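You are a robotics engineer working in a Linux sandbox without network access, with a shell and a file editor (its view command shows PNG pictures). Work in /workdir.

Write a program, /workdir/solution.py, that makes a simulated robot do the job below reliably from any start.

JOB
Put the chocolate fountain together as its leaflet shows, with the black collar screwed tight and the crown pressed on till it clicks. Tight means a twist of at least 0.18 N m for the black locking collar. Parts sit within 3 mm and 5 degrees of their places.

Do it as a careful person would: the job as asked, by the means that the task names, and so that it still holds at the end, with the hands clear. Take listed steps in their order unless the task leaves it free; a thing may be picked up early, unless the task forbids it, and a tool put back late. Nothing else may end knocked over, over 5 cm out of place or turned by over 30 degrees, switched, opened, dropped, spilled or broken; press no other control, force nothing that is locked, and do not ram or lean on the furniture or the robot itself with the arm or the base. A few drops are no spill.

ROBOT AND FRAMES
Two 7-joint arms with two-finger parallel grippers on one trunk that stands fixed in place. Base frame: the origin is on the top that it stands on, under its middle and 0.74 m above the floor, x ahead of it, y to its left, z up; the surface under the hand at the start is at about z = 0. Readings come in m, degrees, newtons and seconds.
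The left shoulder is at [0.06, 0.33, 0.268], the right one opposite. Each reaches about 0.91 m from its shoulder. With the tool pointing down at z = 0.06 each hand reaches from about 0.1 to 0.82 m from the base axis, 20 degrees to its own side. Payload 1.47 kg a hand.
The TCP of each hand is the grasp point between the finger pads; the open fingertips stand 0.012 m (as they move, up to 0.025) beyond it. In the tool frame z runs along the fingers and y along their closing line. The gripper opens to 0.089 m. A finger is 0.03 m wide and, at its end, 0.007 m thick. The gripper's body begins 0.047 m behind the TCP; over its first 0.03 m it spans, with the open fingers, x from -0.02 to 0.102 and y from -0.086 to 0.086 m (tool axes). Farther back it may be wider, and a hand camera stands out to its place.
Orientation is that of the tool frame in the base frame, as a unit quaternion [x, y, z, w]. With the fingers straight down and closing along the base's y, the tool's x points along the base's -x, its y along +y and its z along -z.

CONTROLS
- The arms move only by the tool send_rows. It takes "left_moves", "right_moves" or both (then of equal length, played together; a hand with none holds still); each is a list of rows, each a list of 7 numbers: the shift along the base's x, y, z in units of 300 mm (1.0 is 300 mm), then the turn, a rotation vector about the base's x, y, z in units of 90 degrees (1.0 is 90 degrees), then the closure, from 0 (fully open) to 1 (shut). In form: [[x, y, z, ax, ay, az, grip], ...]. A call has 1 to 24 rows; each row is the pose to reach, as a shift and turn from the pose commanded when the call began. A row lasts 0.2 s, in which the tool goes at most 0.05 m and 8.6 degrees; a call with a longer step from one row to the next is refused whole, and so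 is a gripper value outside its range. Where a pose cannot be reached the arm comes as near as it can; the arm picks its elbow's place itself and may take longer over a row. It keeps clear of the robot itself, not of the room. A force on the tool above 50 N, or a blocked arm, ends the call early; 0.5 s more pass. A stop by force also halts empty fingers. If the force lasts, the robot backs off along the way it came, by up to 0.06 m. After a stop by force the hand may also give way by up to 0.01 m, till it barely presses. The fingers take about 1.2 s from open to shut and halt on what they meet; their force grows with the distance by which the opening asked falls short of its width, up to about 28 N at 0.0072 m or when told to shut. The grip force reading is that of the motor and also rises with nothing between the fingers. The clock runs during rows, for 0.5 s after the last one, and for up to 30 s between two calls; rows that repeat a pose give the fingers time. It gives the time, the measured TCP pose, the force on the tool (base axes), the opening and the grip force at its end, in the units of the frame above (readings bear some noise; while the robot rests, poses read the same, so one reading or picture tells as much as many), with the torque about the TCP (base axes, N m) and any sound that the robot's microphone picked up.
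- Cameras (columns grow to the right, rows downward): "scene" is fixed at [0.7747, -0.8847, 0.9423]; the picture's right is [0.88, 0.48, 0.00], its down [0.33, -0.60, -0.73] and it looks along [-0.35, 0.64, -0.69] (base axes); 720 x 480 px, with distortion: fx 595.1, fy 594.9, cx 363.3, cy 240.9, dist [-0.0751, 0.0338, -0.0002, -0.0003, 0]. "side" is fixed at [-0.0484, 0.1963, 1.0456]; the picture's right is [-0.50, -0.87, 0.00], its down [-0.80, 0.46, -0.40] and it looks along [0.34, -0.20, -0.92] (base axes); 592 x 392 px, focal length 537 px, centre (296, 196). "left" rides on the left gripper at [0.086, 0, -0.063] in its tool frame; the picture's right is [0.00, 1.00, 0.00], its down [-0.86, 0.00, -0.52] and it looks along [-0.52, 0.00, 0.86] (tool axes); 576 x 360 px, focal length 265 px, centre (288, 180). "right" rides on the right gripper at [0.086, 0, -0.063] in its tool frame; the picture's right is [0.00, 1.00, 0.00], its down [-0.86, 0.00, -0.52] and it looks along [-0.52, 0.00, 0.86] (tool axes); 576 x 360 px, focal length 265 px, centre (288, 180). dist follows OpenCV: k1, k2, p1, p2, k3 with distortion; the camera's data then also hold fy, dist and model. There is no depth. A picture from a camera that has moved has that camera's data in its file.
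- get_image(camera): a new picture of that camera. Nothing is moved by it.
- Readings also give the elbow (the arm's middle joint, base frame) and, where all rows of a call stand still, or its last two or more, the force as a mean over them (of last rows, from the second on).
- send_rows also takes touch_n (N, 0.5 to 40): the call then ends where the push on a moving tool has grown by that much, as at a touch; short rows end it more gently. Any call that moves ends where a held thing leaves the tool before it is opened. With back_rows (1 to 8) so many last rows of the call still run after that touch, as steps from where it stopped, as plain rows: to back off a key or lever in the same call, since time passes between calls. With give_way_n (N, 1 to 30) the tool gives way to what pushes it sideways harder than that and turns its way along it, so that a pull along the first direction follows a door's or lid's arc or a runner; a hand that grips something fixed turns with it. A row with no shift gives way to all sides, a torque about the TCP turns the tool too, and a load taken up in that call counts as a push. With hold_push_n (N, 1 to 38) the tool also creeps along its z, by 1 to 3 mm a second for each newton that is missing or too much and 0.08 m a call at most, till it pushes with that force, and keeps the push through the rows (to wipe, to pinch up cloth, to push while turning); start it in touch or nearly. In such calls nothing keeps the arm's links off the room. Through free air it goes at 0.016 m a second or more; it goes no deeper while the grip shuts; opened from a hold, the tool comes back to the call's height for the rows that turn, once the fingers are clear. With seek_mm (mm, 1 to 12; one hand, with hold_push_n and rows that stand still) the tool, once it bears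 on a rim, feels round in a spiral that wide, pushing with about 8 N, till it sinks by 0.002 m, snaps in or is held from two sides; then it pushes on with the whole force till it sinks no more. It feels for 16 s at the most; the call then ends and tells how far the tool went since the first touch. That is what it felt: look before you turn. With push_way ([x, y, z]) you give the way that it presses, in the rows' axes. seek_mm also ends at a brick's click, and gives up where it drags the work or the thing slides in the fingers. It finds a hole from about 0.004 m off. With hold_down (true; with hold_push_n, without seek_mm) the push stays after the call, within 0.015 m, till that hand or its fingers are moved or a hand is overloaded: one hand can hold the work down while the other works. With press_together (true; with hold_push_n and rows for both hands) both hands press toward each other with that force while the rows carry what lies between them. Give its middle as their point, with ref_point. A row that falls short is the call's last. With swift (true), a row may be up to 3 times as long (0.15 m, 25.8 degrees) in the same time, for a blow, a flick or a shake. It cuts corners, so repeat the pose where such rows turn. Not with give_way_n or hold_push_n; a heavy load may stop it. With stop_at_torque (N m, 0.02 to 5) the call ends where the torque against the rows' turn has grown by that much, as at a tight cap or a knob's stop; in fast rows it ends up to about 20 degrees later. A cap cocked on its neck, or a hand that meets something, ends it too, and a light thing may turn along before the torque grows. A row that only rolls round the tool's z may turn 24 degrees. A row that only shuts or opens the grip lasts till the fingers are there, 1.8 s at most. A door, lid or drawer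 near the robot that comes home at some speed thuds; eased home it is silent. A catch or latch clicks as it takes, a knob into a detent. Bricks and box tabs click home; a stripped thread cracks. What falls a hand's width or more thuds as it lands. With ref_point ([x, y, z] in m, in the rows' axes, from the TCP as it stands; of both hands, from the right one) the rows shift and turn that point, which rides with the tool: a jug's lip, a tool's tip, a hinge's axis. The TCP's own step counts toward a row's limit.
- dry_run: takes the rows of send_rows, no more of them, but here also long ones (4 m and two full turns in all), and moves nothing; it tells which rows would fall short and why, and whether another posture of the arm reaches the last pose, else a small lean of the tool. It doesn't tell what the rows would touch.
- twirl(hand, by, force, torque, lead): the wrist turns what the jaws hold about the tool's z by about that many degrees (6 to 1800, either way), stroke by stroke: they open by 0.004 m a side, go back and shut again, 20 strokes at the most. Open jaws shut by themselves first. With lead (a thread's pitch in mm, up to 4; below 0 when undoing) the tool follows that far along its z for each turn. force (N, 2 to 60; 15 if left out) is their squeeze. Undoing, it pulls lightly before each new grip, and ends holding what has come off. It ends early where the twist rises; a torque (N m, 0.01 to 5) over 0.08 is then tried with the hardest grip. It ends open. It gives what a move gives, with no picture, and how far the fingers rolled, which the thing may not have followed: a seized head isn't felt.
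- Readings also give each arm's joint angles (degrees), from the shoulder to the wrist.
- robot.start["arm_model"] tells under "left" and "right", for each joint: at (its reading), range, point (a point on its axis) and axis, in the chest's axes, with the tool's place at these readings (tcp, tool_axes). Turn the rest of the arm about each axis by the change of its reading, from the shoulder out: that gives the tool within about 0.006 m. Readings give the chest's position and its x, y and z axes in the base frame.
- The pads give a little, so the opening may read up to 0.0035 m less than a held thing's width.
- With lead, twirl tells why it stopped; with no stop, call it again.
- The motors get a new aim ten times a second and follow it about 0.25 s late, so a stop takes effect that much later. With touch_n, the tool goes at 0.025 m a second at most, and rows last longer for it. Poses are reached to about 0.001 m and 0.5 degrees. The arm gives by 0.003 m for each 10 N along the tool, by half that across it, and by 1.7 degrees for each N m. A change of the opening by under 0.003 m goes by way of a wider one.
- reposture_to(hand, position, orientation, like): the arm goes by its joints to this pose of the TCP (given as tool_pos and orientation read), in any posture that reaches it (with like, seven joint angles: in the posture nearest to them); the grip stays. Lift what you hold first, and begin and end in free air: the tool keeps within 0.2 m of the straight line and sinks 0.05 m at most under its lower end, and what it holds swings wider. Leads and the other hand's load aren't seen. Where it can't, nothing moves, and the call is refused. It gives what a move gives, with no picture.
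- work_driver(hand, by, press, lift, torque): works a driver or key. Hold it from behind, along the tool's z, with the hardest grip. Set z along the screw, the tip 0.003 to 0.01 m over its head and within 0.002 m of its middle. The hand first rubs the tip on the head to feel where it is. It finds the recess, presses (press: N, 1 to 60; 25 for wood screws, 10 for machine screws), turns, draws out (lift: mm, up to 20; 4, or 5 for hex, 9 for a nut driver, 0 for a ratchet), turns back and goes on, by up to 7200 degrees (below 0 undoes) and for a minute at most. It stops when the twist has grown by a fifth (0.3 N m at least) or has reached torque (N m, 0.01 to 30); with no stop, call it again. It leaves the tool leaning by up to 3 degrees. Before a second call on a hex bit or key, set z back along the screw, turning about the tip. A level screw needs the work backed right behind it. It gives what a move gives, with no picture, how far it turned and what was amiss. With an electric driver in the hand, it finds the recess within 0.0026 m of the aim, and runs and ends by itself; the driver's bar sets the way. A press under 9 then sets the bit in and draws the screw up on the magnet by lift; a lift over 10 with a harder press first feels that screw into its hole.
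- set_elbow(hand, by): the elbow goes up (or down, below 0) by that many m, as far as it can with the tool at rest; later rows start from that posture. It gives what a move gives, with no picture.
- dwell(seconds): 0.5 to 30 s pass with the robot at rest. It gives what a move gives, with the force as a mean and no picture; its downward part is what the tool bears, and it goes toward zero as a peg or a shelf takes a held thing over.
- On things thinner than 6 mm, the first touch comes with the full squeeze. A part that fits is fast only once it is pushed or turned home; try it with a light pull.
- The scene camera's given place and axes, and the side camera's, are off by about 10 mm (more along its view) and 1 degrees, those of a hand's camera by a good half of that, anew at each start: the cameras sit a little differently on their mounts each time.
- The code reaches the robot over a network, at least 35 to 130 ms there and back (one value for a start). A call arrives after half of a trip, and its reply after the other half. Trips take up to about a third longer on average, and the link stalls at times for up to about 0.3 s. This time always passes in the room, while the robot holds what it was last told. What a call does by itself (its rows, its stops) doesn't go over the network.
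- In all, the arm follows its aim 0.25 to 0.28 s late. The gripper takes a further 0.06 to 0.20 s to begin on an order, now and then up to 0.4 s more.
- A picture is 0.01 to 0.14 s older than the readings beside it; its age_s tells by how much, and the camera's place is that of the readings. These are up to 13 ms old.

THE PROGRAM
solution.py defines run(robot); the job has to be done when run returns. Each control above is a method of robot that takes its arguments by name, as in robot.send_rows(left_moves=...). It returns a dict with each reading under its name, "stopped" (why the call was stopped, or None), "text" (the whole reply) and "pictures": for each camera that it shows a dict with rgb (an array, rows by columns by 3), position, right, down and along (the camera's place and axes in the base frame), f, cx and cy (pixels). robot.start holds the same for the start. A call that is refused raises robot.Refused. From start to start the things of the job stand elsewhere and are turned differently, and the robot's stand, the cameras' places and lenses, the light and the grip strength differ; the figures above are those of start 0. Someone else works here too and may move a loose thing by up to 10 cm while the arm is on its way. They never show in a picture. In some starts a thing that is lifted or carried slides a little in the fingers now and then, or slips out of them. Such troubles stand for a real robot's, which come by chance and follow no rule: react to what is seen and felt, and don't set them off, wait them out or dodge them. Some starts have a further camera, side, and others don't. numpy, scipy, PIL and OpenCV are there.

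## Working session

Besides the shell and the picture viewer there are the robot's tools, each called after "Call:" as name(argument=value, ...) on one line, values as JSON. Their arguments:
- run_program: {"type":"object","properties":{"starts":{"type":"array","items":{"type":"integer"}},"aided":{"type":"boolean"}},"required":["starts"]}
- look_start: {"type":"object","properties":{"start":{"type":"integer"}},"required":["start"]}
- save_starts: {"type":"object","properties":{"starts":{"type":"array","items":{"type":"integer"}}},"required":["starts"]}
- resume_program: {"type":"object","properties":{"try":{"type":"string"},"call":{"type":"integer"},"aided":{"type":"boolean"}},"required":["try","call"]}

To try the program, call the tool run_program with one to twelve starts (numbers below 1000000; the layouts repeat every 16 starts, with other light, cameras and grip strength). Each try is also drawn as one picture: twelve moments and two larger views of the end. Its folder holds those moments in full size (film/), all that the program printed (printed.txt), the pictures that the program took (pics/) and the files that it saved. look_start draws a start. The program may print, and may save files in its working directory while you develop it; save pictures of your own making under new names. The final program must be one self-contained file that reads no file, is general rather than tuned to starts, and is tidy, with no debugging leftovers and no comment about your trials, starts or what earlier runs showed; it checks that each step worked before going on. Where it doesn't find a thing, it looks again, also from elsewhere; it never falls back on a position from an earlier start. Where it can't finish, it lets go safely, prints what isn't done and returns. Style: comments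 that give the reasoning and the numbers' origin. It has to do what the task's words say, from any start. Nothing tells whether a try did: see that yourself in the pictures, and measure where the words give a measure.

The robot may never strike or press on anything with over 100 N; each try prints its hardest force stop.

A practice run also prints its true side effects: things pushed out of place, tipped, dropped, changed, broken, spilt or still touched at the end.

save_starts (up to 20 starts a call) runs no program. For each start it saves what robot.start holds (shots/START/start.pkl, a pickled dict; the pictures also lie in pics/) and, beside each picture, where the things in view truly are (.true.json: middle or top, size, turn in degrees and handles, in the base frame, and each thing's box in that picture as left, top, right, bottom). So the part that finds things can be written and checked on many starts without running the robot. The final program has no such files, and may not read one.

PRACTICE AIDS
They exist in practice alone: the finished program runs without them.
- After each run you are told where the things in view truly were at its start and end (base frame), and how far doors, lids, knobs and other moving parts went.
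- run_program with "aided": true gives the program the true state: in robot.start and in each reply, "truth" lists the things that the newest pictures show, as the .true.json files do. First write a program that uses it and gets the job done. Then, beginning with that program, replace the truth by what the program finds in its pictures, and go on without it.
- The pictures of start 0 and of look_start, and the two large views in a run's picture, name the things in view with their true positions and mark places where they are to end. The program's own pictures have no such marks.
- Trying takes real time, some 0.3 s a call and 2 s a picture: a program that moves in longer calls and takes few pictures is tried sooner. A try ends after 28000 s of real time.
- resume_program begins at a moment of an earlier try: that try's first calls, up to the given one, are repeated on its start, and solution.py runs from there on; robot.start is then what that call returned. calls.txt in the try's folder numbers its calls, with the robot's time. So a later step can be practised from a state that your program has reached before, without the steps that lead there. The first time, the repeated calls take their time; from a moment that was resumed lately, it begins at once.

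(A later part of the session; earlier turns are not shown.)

```bash
cd /workdir && cat dev/lib0.py dev/plan0.py dev/e3.py dev/util.py dev/t1.py dev/sum.py; python3 dev/sum.py
```

```text
import numpy as np, cv2, pickle, time
from scipy.spatial.transform import Rotation as Rot
def unit(v):
    v=np.asarray(v,float); return v/np.linalg.norm(v)
DOWN=Rot.from_quat([0,1,0,0])
def down(yaw=0,pitch=0):
    # yaw about base z; pitch>0 swings fingers toward the heading (+x at yaw 0)
    return Rot.from_euler('z',yaw,degrees=True)*Rot.from_euler('y',-pitch,degrees=True)*DOWN
class B:
    def __init__(s,robot):
        s.r=robot; s.last=robot.start; s.grip={'left':0.,'right':0.}; s.n=0
        for h in s.grip:
            g=s.last[h+'_finger_gap']
            if g<0.085: s.grip[h]=1.0 if s.last[h+'_grasp_force']>15 else 1-g/0.089
        s.truth=robot.start.get('truth')
    def pose(s,h):
        return np.array(s.last[h+'_tool_pos']),Rot.from_quat(s.last[h+'_orientation'])
    def call(s,name,**k):
        r=getattr(s.r,name)(**k)
        if 'left_tool_pos' in r: s.last=r
        return r
    def show(s,h,tag=''):
        r=s.last
        p,R=s.pose(h)
        print(tag,'t=%.1f'%r['clock'],h,p,'rot',np.round((R*DOWN.inv()).as_euler('xyz',degrees=True),1),'F',r[h+'_wrist_force'],'T',r[h+'_wrist_torque'],'gap',r[h+'_finger_gap'],'gf',r[h+'_grasp_force'],'J',r[h+'_joint angles'],'stop',r['stopped'],flush=True)
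    def move(s,h,p=None,R=None,step=0.04,turn=7,hold=0,**k):
        p0,R0=s.pose(h)
        p=p0 if p is None else np.array(p,float); R=R0 if R is None else R
        d=p-p0; rv=(R*R0.inv()).as_rotvec(degrees=True)
        n=int(max(1,np.ceil(np.linalg.norm(d)/step),np.ceil(np.linalg.norm(rv)/turn)))
        done=0
        while done<n:
            m=min(24-hold,n-done)
            rows=[list(d*(i+1)/n/0.3)+list(rv*(i+1)/n/90)+[s.grip[h]] for i in range(m)]
            rows+=[rows[-1]]*hold
            r=s.call('send_rows',**{h+'_moves':rows},**k); done+=m
            if r['stopped']: break
        return r
    def setgrip(s,h,g):
        s.grip[h]=g
        return s.call('send_rows',**{h+'_moves':[[0,0,0,0,0,0,g]]*2})
    def gap(s,h,w): return s.setgrip(h,float(np.clip(1-w/0.089,0,1)))
    def pic(s,c,name=None):
        r=s.call('get_image',camera=c); p=r['pictures'][c]
        if name:
            pickle.dump(dict(pic=p,truth=r.get('truth'),last={k:v for k,v in s.last.items() if k!='pictures'}),open(name+'.pkl','wb'))
            cv2.imwrite(name+'.png',p['rgb'][:,:,::-1])
        return p
    def campose(s,h,campos,yaw,pitch):
        R=down(yaw,pitch); return np.array(campos)-R.apply([0.086,0,-0.063]),R
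LINKS={0:[((0,0,-.10),(0,0,0),.048),((0,0,0),(0,.03,0),.05)],
 1:[((0,.02,0),(0,.085,0),.047),((0,.085,0),(0,.08,.13),.042),((0,.08,.13),(0,0,.15),.047),((0,0,.15),(0,0,.19),.047)],
 2:[((0,0,.19),(.03,0,.27),.047),((.0525,.015,.293),(.0525,-.02,.293),.047)],
 3:[((0,-.02,0),(0,-.078,0),.045),((0,-.078,0),(-.0775,-.075,.107),.04),((-.0775,-.075,.107),(-.0775,0,.117),.044),((-.0775,0,.117),(-.0775,0,.177),.044)],
 4:[((0,0,-.165),(0,0,-.115),.044),((0,-.01,-.115),(0,-.065,-.065),.03),((0,-.065,-.065),(0,-.06,0),.035),((0,-.055,0),(0,0,0),.042)],
 5:[((0,.01,0),(-.076,0,0),.047),((-.076,0,0),(-.076,0,.1),.044)],
 6:[((0,0,-.13),(0,0,-.09),.048),((0,-.06,-.06),(0,.06,-.06),.026),((-.04,0,-.1),(-.086,0,-.063),.025),((0,-.048,-.03),(0,-.048,0),.016),((0,.048,-.03),(0,.048,0),.016),((.05,0,-.1),(.05,0,-.09),.03)]}
SPH=[(l,c,r) for l,cs in LINKS.items() for a,b,r in cs for c in np.linspace(a,b,int(np.linalg.norm(np.subtract(a,b))/r)+2)]
SL=np.array([s[0] for s in SPH]);SC=np.array([s[1] for s in SPH]);SR=np.array([s[2] for s in SPH])
def spheres(h,Q):
    R,O=chain(Q)
    return np.concatenate([O[l][...,None,:]+SC[SL==l]@np.swapaxes(R[l],-1,-2) for l in range(7)],-2)*MIRROR[h]
def seg(X,a,b):
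    a=np.array(a,float);d=np.array(b)-a;t=np.clip((X-a)@d/(d@d),0,1);return np.linalg.norm(X-a-t[...,None]*d,axis=-1)
def cyl(X,c,r,top):
    a=np.hypot(X[...,0]-c[0],X[...,1]-c[1])-r;b=X[...,2]-top
    return np.where((a>0)&(b>0),np.hypot(a,b),np.maximum(a,b))
class P(B):
    wall=0.5; things=[]; board=np.array([.375,0])
    def q(s,h): return np.array(s.last[h+'_joint angles'])
    def clear(s,h,Q):
        X=spheres(h,Q);o='left' if h=='right' else 'right'
        d=np.minimum(s.wall-X[...,1],X[...,2]-.009)
        d=np.minimum(d,seg(X,(0,0,0),(0,0,.03))-.05);d=np.minimum(d,seg(X,(.02,0,.07),(-.09,0,.07))-.035);d=np.minimum(d,seg(X,(-.01,0,.07),(-.2,0,.8))-.025)
        for y in(-.33,.33): d=np.minimum(d,np.where(SL>2,cyl(X,(.06,y),.05,.27),1))
        for c,r,t in s.things: d=np.minimum(d,cyl(X,c,r,t))
        lf=np.maximum(np.maximum(-(X[...,0]-s.board[0]-.17)*.93+X[...,2]*.37,X[...,2]-.27),np.abs(X[...,1]-s.board[1])-.22);d=np.minimum(d,lf)
        Y=spheres(o,s.q(o));d=np.minimum(d,(np.linalg.norm(X[...,None,:]-Y,axis=-1)-SR).min(-1)-.02)
        d=(d-SR).min(-1)
        A,Bb=SL>=5,SL<=1
        return np.minimum(d,(np.linalg.norm(X[...,A,None,:]-X[...,None,Bb,:],axis=-1)-SR[A,None]-SR[Bb]).min((-1,-2)))
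    def posture(s,h,p,R,q0=None):
        Q=ik(h,p,R.as_matrix());q0=s.q(h) if q0 is None else q0
        if not len(Q): return None
        c=s.clear(h,Q);lim=np.minimum(Q-LOW,HIGH-Q).min(1)
        cost=np.linalg.norm((Q-q0)*[1,1,1,1,.7,.7,.4],axis=1)+4000*np.maximum(0,.04-c)+5*np.maximum(0,15-lim)+1e4*(c<.004)+3*np.maximum(0,np.abs(Q[:,2])-70)+3*np.maximum(0,np.abs(Q[:,4])-100)+10*np.maximum(0,Q[:,3]-155)
        i=cost.argmin();return Q[i] if c[i]>=.004 else None
    def free(s,h,a,b,m):
        return s.clear(h,np.linspace(a,b,int(np.abs(a-b).max()/3)+2)).min()>=m
    def path(s,h,b):
        a=s.q(h);m=min(.02,s.clear(h,a)-.002,s.clear(h,b)-.002)
        if s.free(h,a,b,m): return [a,b]
        rng=np.random.default_rng(0)
        for sd in (10,20,40,60):
            V=np.clip(a+(b-a)*rng.random((60,1))+rng.normal(0,sd,(60,7)),LOW+3,HIGH-3);V=V[s.clear(h,V)>m]
            for v in sorted(V,key=lambda v:np.linalg.norm(v-a)+np.linalg.norm(v-b)):
                if s.free(h,a,v,m) and s.free(h,v,b,m): return [a,v,b]
    def goq(s,h,b,step=45):
        path=s.path(h,b)
        if path is None: print('no path');return False
        for a,b in zip(path,path[1:]):
            for q in np.linspace(a,b,int(np.abs(a-b).max()/step)+2)[1:]:
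                p,R=fk(h,q);t=s.last['clock']
                try: r=s.call('reposture_to',hand=h,position=p.tolist(),orientation=Rot.from_matrix(R).as_quat().tolist(),like=q.tolist())
                except s.r.Refused as e:
                    p0,R0=s.pose(h)
                    print('REFUSED',e,s.q(h),np.round(q,1),p0,p,'clear',s.clear(h,q))
                    print(s.call('dry_run',**{h+'_moves':[list((p-p0)/.3)+list((Rot.from_matrix(R)*R0.inv()).as_rotvec(degrees=True)/90)+[0]]})['text']);return False
                if np.abs(s.q(h)-q).max()>5: print('  rep dt %.1f'%(r['clock']-t),np.round(q),np.round(s.q(h)-q,1),np.round((s.pose(h)[0]-p)*1000,1),r['stopped'])
                if r['stopped']: print(r['text']);return False
        return True
    def go(s,h,p,R):
        q=s.posture(h,p,R)
        if q is None: print('no posture',h,p);return False
        return s.goq(h,q)
    def lookat(s,h,target,dist,elev,az,roll=0):
        # camera at dist from target, elev degrees above the horizon, heading az; roll 0 = fingers ahead/up
        R=down(az,90-elev-31.15);al=R.apply([-.5173,0,.8558]);R=Rot.from_rotvec(al*np.radians(roll))*R
        return np.array(target)-al*dist-R.apply([.086,0,-.063]),R
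def from_truth(b):
    T={t['name'].split()[-1] if 'tier' not in t['name'] else t['name'].split()[0]:t for t in b.r.start['truth']['things']} if isinstance(b.r.start['truth'],dict) else {t['name'].split()[-1] if 'tier' not in t['name'] else t['name'].split()[0]:t for t in b.r.start['truth']}
    b.board=np.array(T['board']['centre'][:2]);b.wall=b.board[1]+.49
    b.things=[(t['centre'],max(t['size'][0]/2,t['size'][2]/2*(t['tilt']>45)),t['foot_top_z'][1]) for n,t in T.items() if n not in('board','leaflet')]
    return T

def view(b,h,name,c,d,el,az,roll=0):
    for dd in (0,.03,.06,.1):
        for da in (0,20,-20,45,-45):
          for dr in (0,180):
            p,R=b.lookat(h,c,d+dd,el,az+da,roll+dr)
            q=b.posture(h,p,R)
            if q is not None and b.clear(h,q)>.012 and b.path(h,q) is not None and b.goq(h,q):
                print(name,dd,da,dr,np.round(q));return b.pic(h,name)
    print('no view',name)
PARK={'left':np.array([20,-5,5,70,0,100,-150.]),'right':np.array([0,-25,0,100,0,100,-150.])}
def run(robot):
    b=P(robot);T=from_truth(b);t0=time.time()
    for h,sg in (('right',-1),('left',1)):
        o='left' if h=='right' else 'right'
        b.goq(o,PARK[o]);b.show(o)
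        c=[b.board[0]+.21,b.board[1]+sg*.06,.11]
        for i,(d,el,az,ro) in enumerate([(.26,60,0,0),(.24,25,0,0),(.25,45,-40*sg,0),(.25,45,0,60),(.25,45,0,-60),(.25,55,25*sg,0)]):
            view(b,h,'cal_%s%d'%(h,i),c,d,el,az,ro)
    h='left'
    c=T['cup']['centre']
    for i,(d,el,az) in enumerate([(.13,88,90),(.13,55,130),(.16,15,130)]): view(b,h,'crown%d'%i,c,d,el,az)
    view(b,h,'basinL',T['basin']['centre'],.2,12,0)
    b.goq('left',PARK['left'])
    b.go('right',[.36,-.12,.3],down(0))
    view(b,h,'gripA',[.36,-.12,.35],.27,5,-90)
    b.go('right',[.36,-.12,.3],down(90))
    b.pic(h,'gripB')
    b.pic('right','fing89')
    for w in(.06,.04,.02,0):
        b.gap('right',w);b.show('right');b.pic('right','fing%02d'%(w*1000))
        if w in(.04,0): b.pic(h,'gripB%02d'%(w*1000))
    b.go('right',[.36,-.12,.3],down(0));b.pic(h,'gripA00')
    print(time.time()-t0)
import os,glob,pickle
def src(*names): return ''.join(open(f).read() for n in names for f in sorted(glob.glob('/workdir/src/%s_*.py'%n)))
import sys;sys.path.insert(0,'dev');from util import *
exec(src(*'abcd'))
np.set_printoptions(precision=2,suppress=True,linewidth=170)
mounts={'right':Pose(np.array([-0.15,-9.68,2.2])/1000,turn(np.array([3,-8.5,5.8])/1000)),'left':Pose(np.array([-5.67,2.77,-7.56])/1000,turn(np.array([-1.56,-2.98,1.55])/1000))}
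def load(f,h):
    d=pickle.load(open(f,'rb'));v=View(d['pic'],h,d['last'][h+'_finger_gap'],[],mounts);v.name=f;return v
def draw(v,traces,box=None,k=3):
    im=cv2.resize(v.rgb[:,:,::-1],None,fx=k,fy=k,interpolation=cv2.INTER_CUBIC);im=np.uint8(255*(im/255)**.7)
    P=np.concatenate([t.pixels for t in traces])
    for u in (P+.5)*k-.5: cv2.circle(im,tuple(np.int32(u*8)),6,(0,255,0),-1,cv2.LINE_AA,3)
    if box:
        c=np.int32(np.clip((P.max(0)+P.min(0))/2*k,[box[0]//2,box[1]//2],[576*k-box[0]//2,360*k-box[1]//2]));im=im[c[1]-box[1]//2:c[1]+box[1]//2,c[0]-box[0]//2:c[0]+box[0]//2]
    return im[::-1,::-1]
def sheet(I,cols,f='dev/v.png'):
    I=list(I)
    while len(I)%cols: I.append(I[0]*0)
    cv2.imwrite(f,np.vstack([np.hstack(I[i:i+cols]) for i in range(0,len(I),cols)]))
if __name__=='__main__':
    V={f.split('/')[-1][:-4]:load(f,'right') for f in sorted(glob.glob('runs/004_start0/*.pkl'))}
    P={'base':Pose((.38,.002,.009)),'ring':Pose((.27,.127,.016)),'basin':Pose((.43,.202,.009)),'large tier':Pose((.45,-.173,.009)),'medium tier':Pose((.445,-.326,.009)),'auger':Pose((.275,-.108,.009))}
    import time;t=time.time()
    vs=list(V.values())
    FE=FINGER_EDGES;Tf=Trace.of_fingers;Trace.of_fingers=classmethod(lambda c,v:c(v,np.zeros((0,3)),np.zeros((0,3)),np.zeros(0)))
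    P=adjust(vs,P,np.diag([.003,.003,.0005,0,0,0])[:,:3],calibrate=True);print(time.time()-t)
    for n,p in P.items(): print(n,p.p*1000)
    m=mounts['right'];print(m.p*1000,Rotation.from_matrix(m.R).as_rotvec()*1000)
    I=[]
    for n,vn in [('base','base0'),('base','base1'),('base','base3'),('basin','basin1'),('basin','basin2'),('large tier','large0'),('medium tier','medium2'),('ring','ring0')]:
        I.append(draw(V[vn],[Trace.of_part(V[vn],n,P[n],every=4)],(640,600),2.5 if n!='ring' else 5) if 0 else draw(V[vn],[Trace.of_part(V[vn],n,P[n],every=4)],(640,540),2 if n in('base','basin') else 3))
    I.append(draw(V['base3'],[Tf(V['base3'])],(640,540),2))
    sheet(I,3)
import json,glob,pickle
import numpy as np, cv2
for s in range(16):
    T={}
    for f in glob.glob(f'shots/{s}/pics/*.true.json'):
        for t in json.load(open(f))['things']: T[t['name']]=t
    st=pickle.load(open(f'shots/{s}/start.pkl','rb'))
    print('---',s,list(st['pictures']),st['left_tool_pos'],st['right_tool_pos'], st['chest position'], st['pictures']['scene']['position'], st['pictures'].get('side',{}).get('position'))
    for n in sorted(T):
        t=T[n]; print('  %-28s'%n,t['centre'],t['size'],t['yaw'],t['tilt'],t['foot_top_z'], {k:v for k,v in t.items() if k not in('name','centre','size','yaw','tilt','foot_top_z','box')} or '')
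--- 0 ['scene', 'right', 'left', 'side'] [0.4393, 0.146, 0.2826] [0.3486, -0.1787, 0.3781] [-0.0, 0.0, 0.268] [ 0.7747 -0.8847  0.9423] [-0.0484  0.1963  1.0456]
  black locking collar         [0.195, 0.092, 0.012] [0.036, 0.036, 0.015] 161.0 17 [-0.001, 0.026] 
  brown crown cup              [0.231, 0.368, 0.021] [0.054, 0.054, 0.024] -109.0 0 [0.009, 0.033] 
  chocolate fountain base      [0.38, 0.002, 0.069] [0.14, 0.15, 0.12] -90.0 0 [0.009, 0.129] 
  chocolate fountain leaflet   [0.644, 0.002, 0.133] [0.42, 0.193, 0.265] -90.0 0 [0.0, 0.265] 
  cream auger                  [0.275, -0.108, 0.073] [0.024, 0.024, 0.128] -90.0 0 [0.009, 0.137] 
  large steel tier             [0.45, -0.173, 0.025] [0.126, 0.126, 0.031] -90.0 0 [0.009, 0.04] 
  medium steel tier            [0.445, -0.326, 0.024] [0.103, 0.103, 0.03] -90.0 0 [0.009, 0.039] 
  red sealing ring             [0.27, 0.127, 0.019] [0.042, 0.042, 0.006] -90.0 0 [0.016, 0.022] 
  small steel tier             [0.3, -0.313, 0.023] [0.079, 0.079, 0.028] -90.0 0 [0.009, 0.037] 
  steel chocolate basin        [0.43, 0.202, 0.026] [0.176, 0.176, 0.033] -90.0 0 [0.009, 0.042] 
  stepped steel tower          [0.075, -0.118, 0.021] [0.047, 0.047, 0.15] 91.0 94 [-0.016, 0.059] 
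  teal fountain board          [0.375, 0.002, 0.011] [0.8, 0.33, 0.021] -90.0 0 [0.0, 0.021] 
--- 1 ['scene', 'right', 'left', 'side'] [0.3594, 0.1556, 0.3824] [0.5497, -0.3302, 0.2164] [0.0, -0.0001, 0.268] [ 0.9303 -0.1834  0.733 ] [ 0.0307 -0.1559  1.0673]
  black locking collar         [0.041, 0.209, 0.008] [0.036, 0.036, 0.015] 65.0 0 [0.0, 0.015] 
  brown crown cup              [0.187, 0.067, 0.021] [0.054, 0.054, 0.024] 78.0 0 [0.009, 0.033] 
  chocolate fountain base      [0.33, 0.052, 0.069] [0.14, 0.15, 0.12] -90.0 0 [0.009, 0.129] 
  chocolate fountain leaflet   [0.594, 0.052, 0.133] [0.42, 0.193, 0.265] -90.0 0 [0.0, 0.265] 
  cream auger                  [0.225, -0.058, 0.073] [0.024, 0.024, 0.128] -90.0 0 [0.009, 0.137] 
  large steel tier             [0.4, -0.123, 0.025] [0.126, 0.126, 0.031] -90.0 0 [0.009, 0.04] 
  medium steel tier            [0.395, -0.276, 0.024] [0.103, 0.103, 0.03] -90.0 0 [0.009, 0.039] 
  red sealing ring             [0.22, 0.177, 0.019] [0.042, 0.042, 0.006] -90.0 0 [0.016, 0.022] 
  small steel tier             [0.15, -0.178, 0.021] [0.079, 0.079, 0.028] 94.0 11 [-0.001, 0.043] 
  steel chocolate basin        [0.38, 0.252, 0.026] [0.176, 0.176, 0.033] -90.0 0 [0.009, 0.042] 
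< truncated lines 226-264 >
...09, 0.042] 
  stepped steel tower          [0.074, -0.204, 0.021] [0.047, 0.047, 0.15] 97.0 94 [-0.016, 0.059] 
  teal fountain board          [0.375, 0.002, 0.011] [0.8, 0.33, 0.021] -90.0 0 [0.0, 0.021] 
--- 5 ['scene', 'right', 'left', 'side'] [0.3674, 0.1354, 0.3074] [0.341, -0.192, 0.3623] [-0.0001, -0.0, 0.268] [ 0.96   -0.0324  0.7677] [-0.2578 -0.495   0.7677]
  black locking collar         [0.156, 0.125, 0.008] [0.036, 0.036, 0.015] -138.0 0 [0.0, 0.015] 
  brown crown cup              [0.217, 0.326, 0.021] [0.054, 0.054, 0.024] 29.0 0 [0.009, 0.033] 
  chocolate fountain base      [0.38, 0.002, 0.069] [0.14, 0.15, 0.12] -90.0 0 [0.009, 0.129] 
  chocolate fountain leaflet   [0.644, 0.002, 0.133] [0.42, 0.193, 0.265] -90.0 0 [0.0, 0.265] 
  cream auger                  [0.275, -0.108, 0.073] [0.024, 0.024, 0.128] -90.0 0 [0.009, 0.137] 
  large steel tier             [0.45, -0.173, 0.025] [0.126, 0.126, 0.031] -90.0 0 [0.009, 0.04] 
  medium steel tier            [0.445, -0.326, 0.024] [0.103, 0.103, 0.03] -90.0 0 [0.009, 0.039] 
  red sealing ring             [0.27, 0.127, 0.019] [0.042, 0.042, 0.006] -90.0 0 [0.016, 0.022] 
  small steel tier             [0.217, -0.331, 0.023] [0.079, 0.079, 0.028] -30.0 0 [0.009, 0.037] 
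  steel chocolate basin        [0.43, 0.202, 0.026] [0.176, 0.176, 0.033] -90.0 0 [0.009, 0.042] 
  stepped steel tower          [0.09, -0.206, 0.022] [0.047, 0.047, 0.15] -90.0 94 [-0.016, 0.06] 
  teal fountain board          [0.375, 0.002, 0.011] [0.8, 0.33, 0.021] -90.0 0 [0.0, 0.021] 
--- 6 ['scene', 'right', 'left', 'side'] [0.3363, 0.2005, 0.3742] [0.3686, -0.1316, 0.3592] [-0.0001, 0.0001, 0.2679] [ 0.62   -0.5648  0.7722] [0.0062 0.0814 1.0913]
  black locking collar         [0.169, 0.104, 0.008] [0.036, 0.036, 0.015] -47.0 0 [0.0, 0.015] 
  brown crown cup              [0.229, 0.401, 0.021] [0.054, 0.054, 0.024] -145.0 0 [0.009, 0.033] 
  chocolate fountain base      [0.38, 0.052, 0.069] [0.14, 0.15, 0.12] -90.0 0 [0.009, 0.129] 
  chocolate fountain leaflet   [0.644, 0.052, 0.133] [0.42, 0.193, 0.265] -90.0 0 [0.0, 0.265] 
  cream auger                  [0.275, -0.058, 0.073] [0.024, 0.024, 0.128] -90.0 0 [0.009, 0.137] 
  large steel tier             [0.45, -0.123, 0.025] [0.126, 0.126, 0.031] -90.0 0 [0.009, 0.04] 
  medium steel tier            [0.445, -0.276, 0.024] [0.103, 0.103, 0.03] -90.0 0 [0.009, 0.039] 
  red sealing ring             [0.27, 0.177, 0.019] [0.042, 0.042, 0.006] -90.0 0 [0.016, 0.022] 
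  small steel tier             [0.197, -0.18, 0.021] [0.079, 0.079, 0.028] -164.0 11 [-0.002, 0.043] 
  steel chocolate basin        [0.43, 0.252, 0.026] [0.176, 0.176, 0.033] -90.0 0 [0.009, 0.042] 
  stepped steel tower          [0.106, -0.118, 0.022] [0.047, 0.047, 0.15] -105.0 94 [-0.016, 0.059] 
  teal fountain board          [0.375, 0.052, 0.011] [0.8, 0.33, 0.021] -90.0 0 [0.0, 0.021] 
--- 7 ['scene', 'right', 'left', 'side'] [0.3709, 0.1257, 0.3514] [0.3629, -0.1468, 0.3125] [0.0001, 0.0, 0.2681] [ 0.7034 -0.3734  0.9025] [-0.0581  0.1006  1.055 ]
  black locking collar         [0.179, 0.179, 0.008] [0.036, 0.036, 0.015] -8.0 0 [0.0, 0.015] 
  brown crown cup              [0.224, 0.333, 0.021] [0.054, 0.054, 0.024] -114.0 0 [0.009, 0.033] 
  chocolate fountain base      [0.38, 0.002, 0.069] [0.14, 0.15, 0.12] -90.0 0 [0.009, 0.129] 
  chocolate fountain leaflet   [0.645, 0.016, 0.133] [0.42, 0.193, 0.265] -90.0 0 [0.0, 0.265] 
  cream auger                  [0.275, -0.108, 0.073] [0.024, 0.024, 0.128] -90.0 0 [0.009, 0.137] 
  large steel tier             [0.45, -0.173, 0.025] [0.126, 0.126, 0.031] -90.0 0 [0.009, 0.04] 
  medium steel tier            [0.445, -0.326, 0.024] [0.103, 0.103, 0.03] -90.0 0 [0.009, 0.039] 
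  red sealing ring             [0.27, 0.127, 0.019] [0.042, 0.042, 0.006] -90.0 0 [0.016, 0.022] 
  small steel tier             [0.2, -0.281, 0.021] [0.079, 0.079, 0.028] -26.0 11 [-0.003, 0.045] 
  steel chocolate basin        [0.43, 0.202, 0.026] [0.176, 0.176, 0.033] -90.0 0 [0.009, 0.042] 
  stepped steel tower          [0.064, -0.172, 0.021] [0.047, 0.047, 0.15] 97.0 94 [-0.016, 0.059] 
  teal fountain board          [0.375, 0.002, 0.011] [0.8, 0.33, 0.021] -90.0 0 [0.0, 0.021] 
--- 8 ['scene', 'right', 'left', 'side'] [0.3712, 0.124, 0.3639] [0.4108, -0.2128, 0.3269] [0.0, -0.0001, 0.2681] [ 1.0519 -0.5547  0.9656] [ 0.1041 -0.1776  1.0634]
  black locking collar         [0.2, 0.393, 0.013] [0.036, 0.036, 0.015] -168.0 21 [-0.001, 0.028] 
  brown crown cup              [0.2, 0.293, 0.018] [0.054, 0.054, 0.024] -90.0 20 [-0.002, 0.039] 
  chocolate fountain base      [0.38, 0.052, 0.069] [0.14, 0.15, 0.12] -90.0 0 [0.009, 0.129] 
  chocolate fountain leaflet   [0.644, 0.052, 0.133] [0.42, 0.193, 0.265] -90.0 0 [0.0, 0.265] 
  cream auger                  [0.275, -0.058, 0.073] [0.024, 0.024, 0.128] -90.0 0 [0.009, 0.137] 
  large steel tier             [0.45, -0.123, 0.025] [0.126, 0.126, 0.031] -90.0 0 [0.009, 0.04] 
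  medium steel tier            [0.445, -0.276, 0.024] [0.103, 0.103, 0.03] -90.0 0 [0.009, 0.039] 
  red sealing ring             [0.27, 0.177, 0.019] [0.042, 0.042, 0.006] -90.0 0 [0.016, 0.022] 
  small steel tier             [0.218, -0.307, 0.023] [0.079, 0.079, 0.028] 55.0 0 [0.009, 0.037] 
  steel chocolate basin        [0.43, 0.252, 0.026] [0.176, 0.176, 0.033] -90.0 0 [0.009, 0.042] 
  stepped steel tower          [0.071, -0.163, 0.022] [0.047, 0.047, 0.15] -94.0 94 [-0.015, 0.058] 
  teal fountain board          [0.375, 0.052, 0.011] [0.8, 0.33, 0.021] -90.0 0 [0.0, 0.021] 
--- 9 ['scene', 'right', 'left', 'side'] [0.3359, 0.2012, 0.3653] [0.367, -0.1363, 0.3769] [0.0, 0.0, 0.2681] [ 0.7239 -0.5463  0.7573] [0.0208 0.0985 1.0705]
  black locking collar         [0.184, 0.144, 0.008] [0.036, 0.036, 0.015] -130.0 0 [0.0, 0.015] 
  brown crown cup              [0.213, 0.299, 0.021] [0.054, 0.054, 0.024] 124.0 0 [0.009, 0.033] 
  chocolate fountain base      [0.38, 0.002, 0.069] [0.14, 0.15, 0.12] -90.0 0 [0.009, 0.129] 
  chocolate fountain leaflet   [0.644, 0.002, 0.133] [0.42, 0.193, 0.265] -90.0 0 [0.0, 0.265] 
  cream auger                  [0.275, -0.108, 0.073] [0.024, 0.024, 0.128] -90.0 0 [0.009, 0.137] 
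  large steel tier             [0.45, -0.173, 0.025] [0.126, 0.126, 0.031] -90.0 0 [0.009, 0.04] 
  medium steel tier            [0.445, -0.326, 0.024] [0.103, 0.103, 0.03] -90.0 0 [0.009, 0.039] 
  red sealing ring             [0.27, 0.127, 0.019] [0.042, 0.042, 0.006] -90.0 0 [0.016, 0.022] 
  small steel tier             [0.189, -0.071, 0.02] [0.079, 0.079, 0.028] -69.0 9 [-0.002, 0.041] 
  steel chocolate basin        [0.43, 0.202, 0.026] [0.176, 0.176, 0.033] -90.0 0 [0.009, 0.042] 
  stepped steel tower          [0.109, -0.118, 0.022] [0.047, 0.047, 0.15] -102.0 94 [-0.016, 0.059] 
  teal fountain board          [0.375, 0.002, 0.011] [0.8, 0.33, 0.021] -90.0 0 [0.0, 0.021] 
--- 10 ['scene', 'right', 'left', 'side'] [0.3818, 0.0865, 0.3253] [0.4183, -0.1979, 0.2875] [0.0002, -0.0001, 0.268] [-0.2892 -0.5246  1.2079] [ 0.1589 -0.061   1.0984]
  black locking collar         [0.143, 0.046, 0.008] [0.036, 0.036, 0.015] 5.0 0 [0.0, 0.015] 
  brown crown cup              [0.234, 0.352, 0.021] [0.054, 0.054, 0.024] -148.0 0 [0.009, 0.033] 
  chocolate fountain base      [0.38, 0.002, 0.069] [0.14, 0.15, 0.12] -90.0 0 [0.009, 0.129] 
  chocolate fountain leaflet   [0.644, 0.002, 0.133] [0.42, 0.193, 0.265] -90.0 0 [0.0, 0.265] 
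  cream auger                  [0.275, -0.108, 0.073] [0.024, 0.024, 0.128] -90.0 0 [0.009, 0.137] 
  large steel tier             [0.45, -0.173, 0.025] [0.126, 0.126, 0.031] -90.0 0 [0.009, 0.04] 
  medium steel tier            [0.445, -0.326, 0.024] [0.103, 0.103, 0.03] -90.0 0 [0.009, 0.039] 
  red sealing ring             [0.27, 0.127, 0.019] [0.042, 0.042, 0.006] -90.0 0 [0.016, 0.022] 
  small steel tier             [0.215, -0.36, 0.023] [0.079, 0.079, 0.028] -134.0 3 [0.006, 0.039] 
  steel chocolate basin        [0.43, 0.202, 0.026] [0.176, 0.176, 0.033] -90.0 0 [0.009, 0.042] 
  stepped steel tower          [0.233, -0.217, 0.084] [0.047, 0.047, 0.15] -115.0 0 [0.009, 0.159] 
  teal fountain board          [0.375, 0.002, 0.011] [0.8, 0.33, 0.021] -90.0 0 [0.0, 0.021] 
--- 11 ['scene', 'right', 'left', 'side'] [0.3807, 0.0904, 0.3359] [0.3874, -0.2527, 0.2796] [-0.0, 0.0001, 0.2682] [ 1.2994 -0.1463  0.865 ] [-0.0472 -0.2111  1.0498]
  black locking collar         [0.123, 0.106, 0.008] [0.036, 0.036, 0.015] -63.0 0 [0.0, 0.015] 
  brown crown cup              [0.196, 0.253, 0.017] [0.054, 0.054, 0.024] 3.0 16 [-0.002, 0.037] 
  chocolate fountain base      [0.38, -0.048, 0.069] [0.14, 0.15, 0.12] -90.0 0 [0.009, 0.129] 
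  chocolate fountain leaflet   [0.644, -0.048, 0.133] [0.42, 0.193, 0.265] -90.0 0 [0.0, 0.265] 
  cream auger                  [0.275, -0.158, 0.073] [0.024, 0.024, 0.128] -90.0 0 [0.009, 0.137] 
  large steel tier             [0.45, -0.223, 0.025] [0.126, 0.126, 0.031] -90.0 0 [0.009, 0.04] 
  medium steel tier            [0.445, -0.376, 0.024] [0.103, 0.103, 0.03] -90.0 0 [0.009, 0.039] 
  red sealing ring             [0.27, 0.077, 0.019] [0.042, 0.042, 0.006] -90.0 0 [0.016, 0.022] 
  small steel tier             [0.181, -0.057, 0.019] [0.079, 0.079, 0.028] 171.0 8 [-0.001, 0.039] 
  steel chocolate basin        [0.43, 0.152, 0.026] [0.176, 0.176, 0.033] -90.0 0 [0.009, 0.042] 
  stepped steel tower          [0.252, -0.38, 0.084] [0.047, 0.047, 0.15] -126.0 0 [0.009, 0.159] 
  teal fountain board          [0.375, -0.048, 0.011] [0.8, 0.33, 0.021] -90.0 0 [0.0, 0.021] 
--- 12 ['scene', 'right', 'left', 'side'] [0.3832, 0.0806, 0.3542] [0.3588, -0.1572, 0.3673] [0.0003, -0.0001, 0.2681] [ 0.8365 -0.0228  0.8602] [0.0132 0.1686 1.0261]
  black locking collar         [0.166, -0.017, 0.008] [0.036, 0.036, 0.015] -95.0 0 [0.0, 0.015] 
  brown crown cup              [0.219, 0.238, 0.021] [0.054, 0.054, 0.024] -22.0 0 [0.009, 0.033] 
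  chocolate fountain base      [0.38, 0.002, 0.069] [0.14, 0.15, 0.12] -90.0 0 [0.009, 0.129] 
  chocolate fountain leaflet   [0.645, 0.03, 0.133] [0.42, 0.193, 0.265] -90.0 0 [0.0, 0.265] 
  cream auger                  [0.275, -0.108, 0.073] [0.024, 0.024, 0.128] -90.0 0 [0.009, 0.137] 
  large steel tier             [0.45, -0.173, 0.025] [0.126, 0.126, 0.031] -90.0 0 [0.009, 0.04] 
  medium steel tier            [0.445, -0.326, 0.024] [0.103, 0.103, 0.03] -90.0 0 [0.009, 0.039] 
  red sealing ring             [0.27, 0.127, 0.019] [0.042, 0.042, 0.006] -90.0 0 [0.016, 0.022] 
  small steel tier             [0.197, -0.281, 0.021] [0.079, 0.079, 0.028] 66.0 10 [-0.002, 0.044] 
  steel chocolate basin        [0.43, 0.202, 0.026] [0.176, 0.176, 0.033] -90.0 0 [0.009, 0.042] 
  stepped steel tower          [0.078, -0.073, 0.021] [0.047, 0.047, 0.15] 83.0 94 [-0.016, 0.059] 
  teal fountain board          [0.375, 0.002, 0.011] [0.8, 0.33, 0.021] -90.0 0 [0.0, 0.021] 
--- 13 ['scene', 'right', 'left', 'side'] [0.4384, 0.1483, 0.2896] [0.3579, -0.1589, 0.3319] [-0.0001, 0.0, 0.2679] [ 0.9439 -0.1699  0.7959] [-0.1124  0.2096  1.4017]
  black locking collar         [0.245, 0.23, 0.017] [0.036, 0.036, 0.015] -49.0 0 [0.009, 0.024] 
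  brown crown cup              [0.239, 0.369, 0.021] [0.054, 0.054, 0.024] 2.0 0 [0.009, 0.033] 
  chocolate fountain base      [0.38, 0.002, 0.069] [0.14, 0.15, 0.12] -90.0 0 [0.009, 0.129] 
  chocolate fountain leaflet   [0.644, 0.002, 0.133] [0.42, 0.193, 0.265] -90.0 0 [0.0, 0.265] 
  cream auger                  [0.275, -0.108, 0.073] [0.024, 0.024, 0.128] -90.0 0 [0.009, 0.137] 
  large steel tier             [0.45, -0.173, 0.025] [0.126, 0.126, 0.031] -90.0 0 [0.009, 0.04] 
  medium steel tier            [0.445, -0.326, 0.024] [0.103, 0.103, 0.03] -90.0 0 [0.009, 0.039] 
  red sealing ring             [0.27, 0.127, 0.019] [0.042, 0.042, 0.006] -90.0 0 [0.016, 0.022] 
  small steel tier             [0.234, -0.319, 0.023] [0.079, 0.079, 0.028] 167.0 0 [0.009, 0.037] 
  steel chocolate basin        [0.43, 0.202, 0.026] [0.176, 0.176, 0.033] -90.0 0 [0.009, 0.042] 
  stepped steel tower          [0.066, -0.183, 0.022] [0.047, 0.047, 0.15] 96.0 94 [-0.009, 0.052] 
  teal fountain board          [0.375, 0.002, 0.011] [0.8, 0.33, 0.021] -90.0 0 [0.0, 0.021] 
--- 14 ['scene', 'right', 'left', 'side'] [0.4686, 0.2111, 0.2907] [0.3523, -0.1711, 0.3854] [-0.0, -0.0002, 0.268] [ 0.8717 -0.3832  1.1548] [-0.0241  0.056   1.0341]
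  black locking collar         [0.109, 0.066, 0.008] [0.036, 0.036, 0.015] -151.0 0 [0.0, 0.015] 
  brown crown cup              [0.151, 0.254, 0.019] [0.054, 0.054, 0.024] 83.0 21 [-0.003, 0.041] 
  chocolate fountain base      [0.33, 0.052, 0.069] [0.14, 0.15, 0.12] -90.0 0 [0.009, 0.129] 
  chocolate fountain leaflet   [0.599, 0.047, 0.133] [0.42, 0.193, 0.265] -90.0 0 [0.0, 0.265] 
  cream auger                  [0.225, -0.058, 0.073] [0.024, 0.024, 0.128] -90.0 0 [0.009, 0.137] 
  large steel tier             [0.4, -0.123, 0.025] [0.126, 0.126, 0.031] -90.0 0 [0.009, 0.04] 
  medium steel tier            [0.395, -0.276, 0.024] [0.103, 0.103, 0.03] -90.0 0 [0.009, 0.039] 
  red sealing ring             [0.22, 0.177, 0.019] [0.042, 0.042, 0.006] -90.0 0 [0.016, 0.022] 
  small steel tier             [0.185, -0.287, 0.023] [0.079, 0.079, 0.028] -62.0 0 [0.009, 0.037] 
  steel chocolate basin        [0.38, 0.252, 0.026] [0.176, 0.176, 0.033] -90.0 0 [0.009, 0.042] 
  stepped steel tower          [0.033, -0.141, 0.021] [0.047, 0.047, 0.15] 94.0 94 [-0.016, 0.059] 
  teal fountain board          [0.325, 0.052, 0.011] [0.8, 0.33, 0.021] -90.0 0 [0.0, 0.021] 
--- 15 ['scene', 'right', 'left', 'side'] [0.4621, 0.027, 0.3684] [0.3398, -0.3141, 0.3683] [-0.0, -0.0001, 0.268] [-0.1077  0.2704  0.9028] [ 0.0098 -0.3333  1.0023]
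  black locking collar         [0.155, -0.133, 0.008] [0.036, 0.036, 0.015] -34.0 0 [0.0, 0.015] 
  brown crown cup              [0.172, 0.056, 0.012] [0.054, 0.054, 0.024] -83.0 0 [0.0, 0.024] 
  chocolate fountain base      [0.38, -0.048, 0.069] [0.14, 0.15, 0.12] -90.0 0 [0.009, 0.129] 
  chocolate fountain leaflet   [0.644, -0.048, 0.133] [0.42, 0.193, 0.265] -90.0 0 [0.0, 0.265] 
  cream auger                  [0.275, -0.158, 0.073] [0.024, 0.024, 0.128] -90.0 0 [0.009, 0.137] 
  large steel tier             [0.45, -0.223, 0.025] [0.126, 0.126, 0.031] -90.0 0 [0.009, 0.04] 
  medium steel tier            [0.445, -0.376, 0.024] [0.103, 0.103, 0.03] -90.0 0 [0.009, 0.039] 
  red sealing ring             [0.27, 0.077, 0.019] [0.042, 0.042, 0.006] -90.0 0 [0.016, 0.022] 
  small steel tier             [0.238, -0.375, 0.023] [0.079, 0.079, 0.028] -175.0 0 [0.009, 0.037] 
  steel chocolate basin        [0.43, 0.152, 0.026] [0.176, 0.176, 0.033] -90.0 0 [0.009, 0.042] 
  stepped steel tower          [0.221, -0.245, 0.084] [0.047, 0.047, 0.15] -20.0 0 [0.009, 0.159] 
  teal fountain board          [0.375, -0.048, 0.011] [0.8, 0.33, 0.021] -90.0 0 [0.0, 0.021] 
```

View /workdir/start0/pics/000_scene.png

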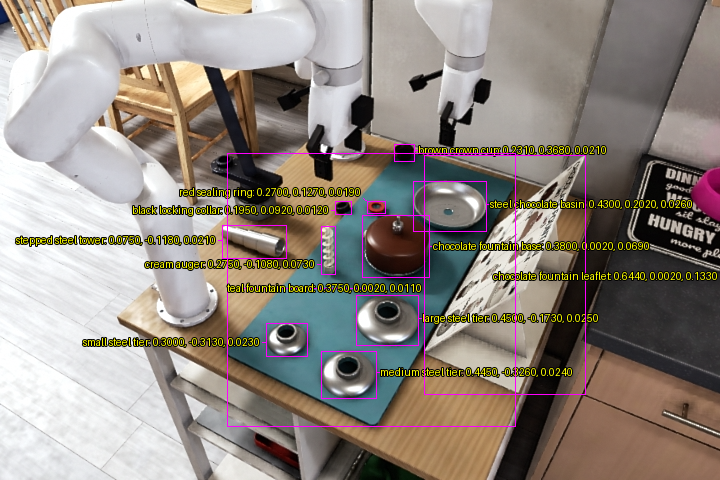

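```bash
cd /workdir && ls runs/004_start0 runs/005_start0 && cat dev/sheet.py && python3 dev/sheet.py 3 1.0 runs/004_start0/{base0,base1,base3,basin1,basin2,large0,medium2,ring0,auger1}.png
```

```text
runs/004_start0:
auger0.pkl
auger0.png
auger1.pkl
auger1.png
auger2.pkl
auger2.png
base0.pkl
base0.png
base1.pkl
base1.png
base2.pkl
base2.png
base3.pkl
base3.png
basin0.pkl
basin0.png
basin1.pkl
basin1.png
basin2.pkl
basin2.png
calls.txt
collar0.pkl
collar0.png
collar1.pkl
collar1.png
collar2.pkl
collar2.png
film
film.png
large0.pkl
large0.png
large1.pkl
large1.png
medium0.pkl
medium0.png
medium1.pkl
medium1.png
medium2.pkl
medium2.png
pics
printed.txt
ring0.pkl
ring0.png
ring1.pkl
ring1.png
ring2.pkl
ring2.png
small0.pkl
small0.png
small1.pkl
small1.png
small2.pkl
small2.png
solution.py
tower0.pkl
tower0.png
tower1.pkl
tower1.png
tower2.pkl
tower2.png

runs/005_start0:
basinL.pkl
basinL.png
cal_left0.pkl
cal_left0.png
cal_left1.pkl
cal_left1.png
cal_left2.pkl
cal_left2.png
cal_left3.pkl
cal_left3.png
cal_left4.pkl
cal_left4.png
cal_left5.pkl
cal_left5.png
cal_right0.pkl
cal_right0.png
cal_right1.pkl
cal_right1.png
cal_right2.pkl
cal_right2.png
cal_right3.pkl
cal_right3.png
cal_right4.pkl
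cal_right4.png
cal_right5.pkl
cal_right5.png
calls.txt
crown0.pkl
crown0.png
crown1.pkl
crown1.png
crown2.pkl
crown2.png
film
film.png
fing00.pkl
fing00.png
fing20.pkl
fing20.png
fing40.pkl
fing40.png
fing60.pkl
fing60.png
fing89.pkl
fing89.png
gripA.pkl
gripA.png
gripA00.pkl
gripA00.png
gripB.pkl
gripB.png
gripB00.pkl
gripB00.png
gripB40.pkl
gripB40.png
pics
printed.txt
solution.py
import cv2,numpy as np,sys,glob,os
# sheet.py cols scale files...
cols=int(sys.argv[1]);k=float(sys.argv[2]);I=[]
for f in sys.argv[3:]:
    im=cv2.imread(f)
    if im is None: continue
    if im.shape[:2]==(360,576): im=im[::-1,::-1]
    im=cv2.resize(im,(int(576*k),int(360*k)),interpolation=cv2.INTER_CUBIC if k>=1 else cv2.INTER_AREA)
    cv2.putText(im,os.path.basename(f)[:-4],(5,18),0,.55,(0,255,255),1);I.append(im)
while len(I)%cols: I.append(I[0]*0)
cv2.imwrite('dev/v.png',np.vstack([np.hstack(I[i:i+cols]) for i in range(0,len(I),cols)]))
```

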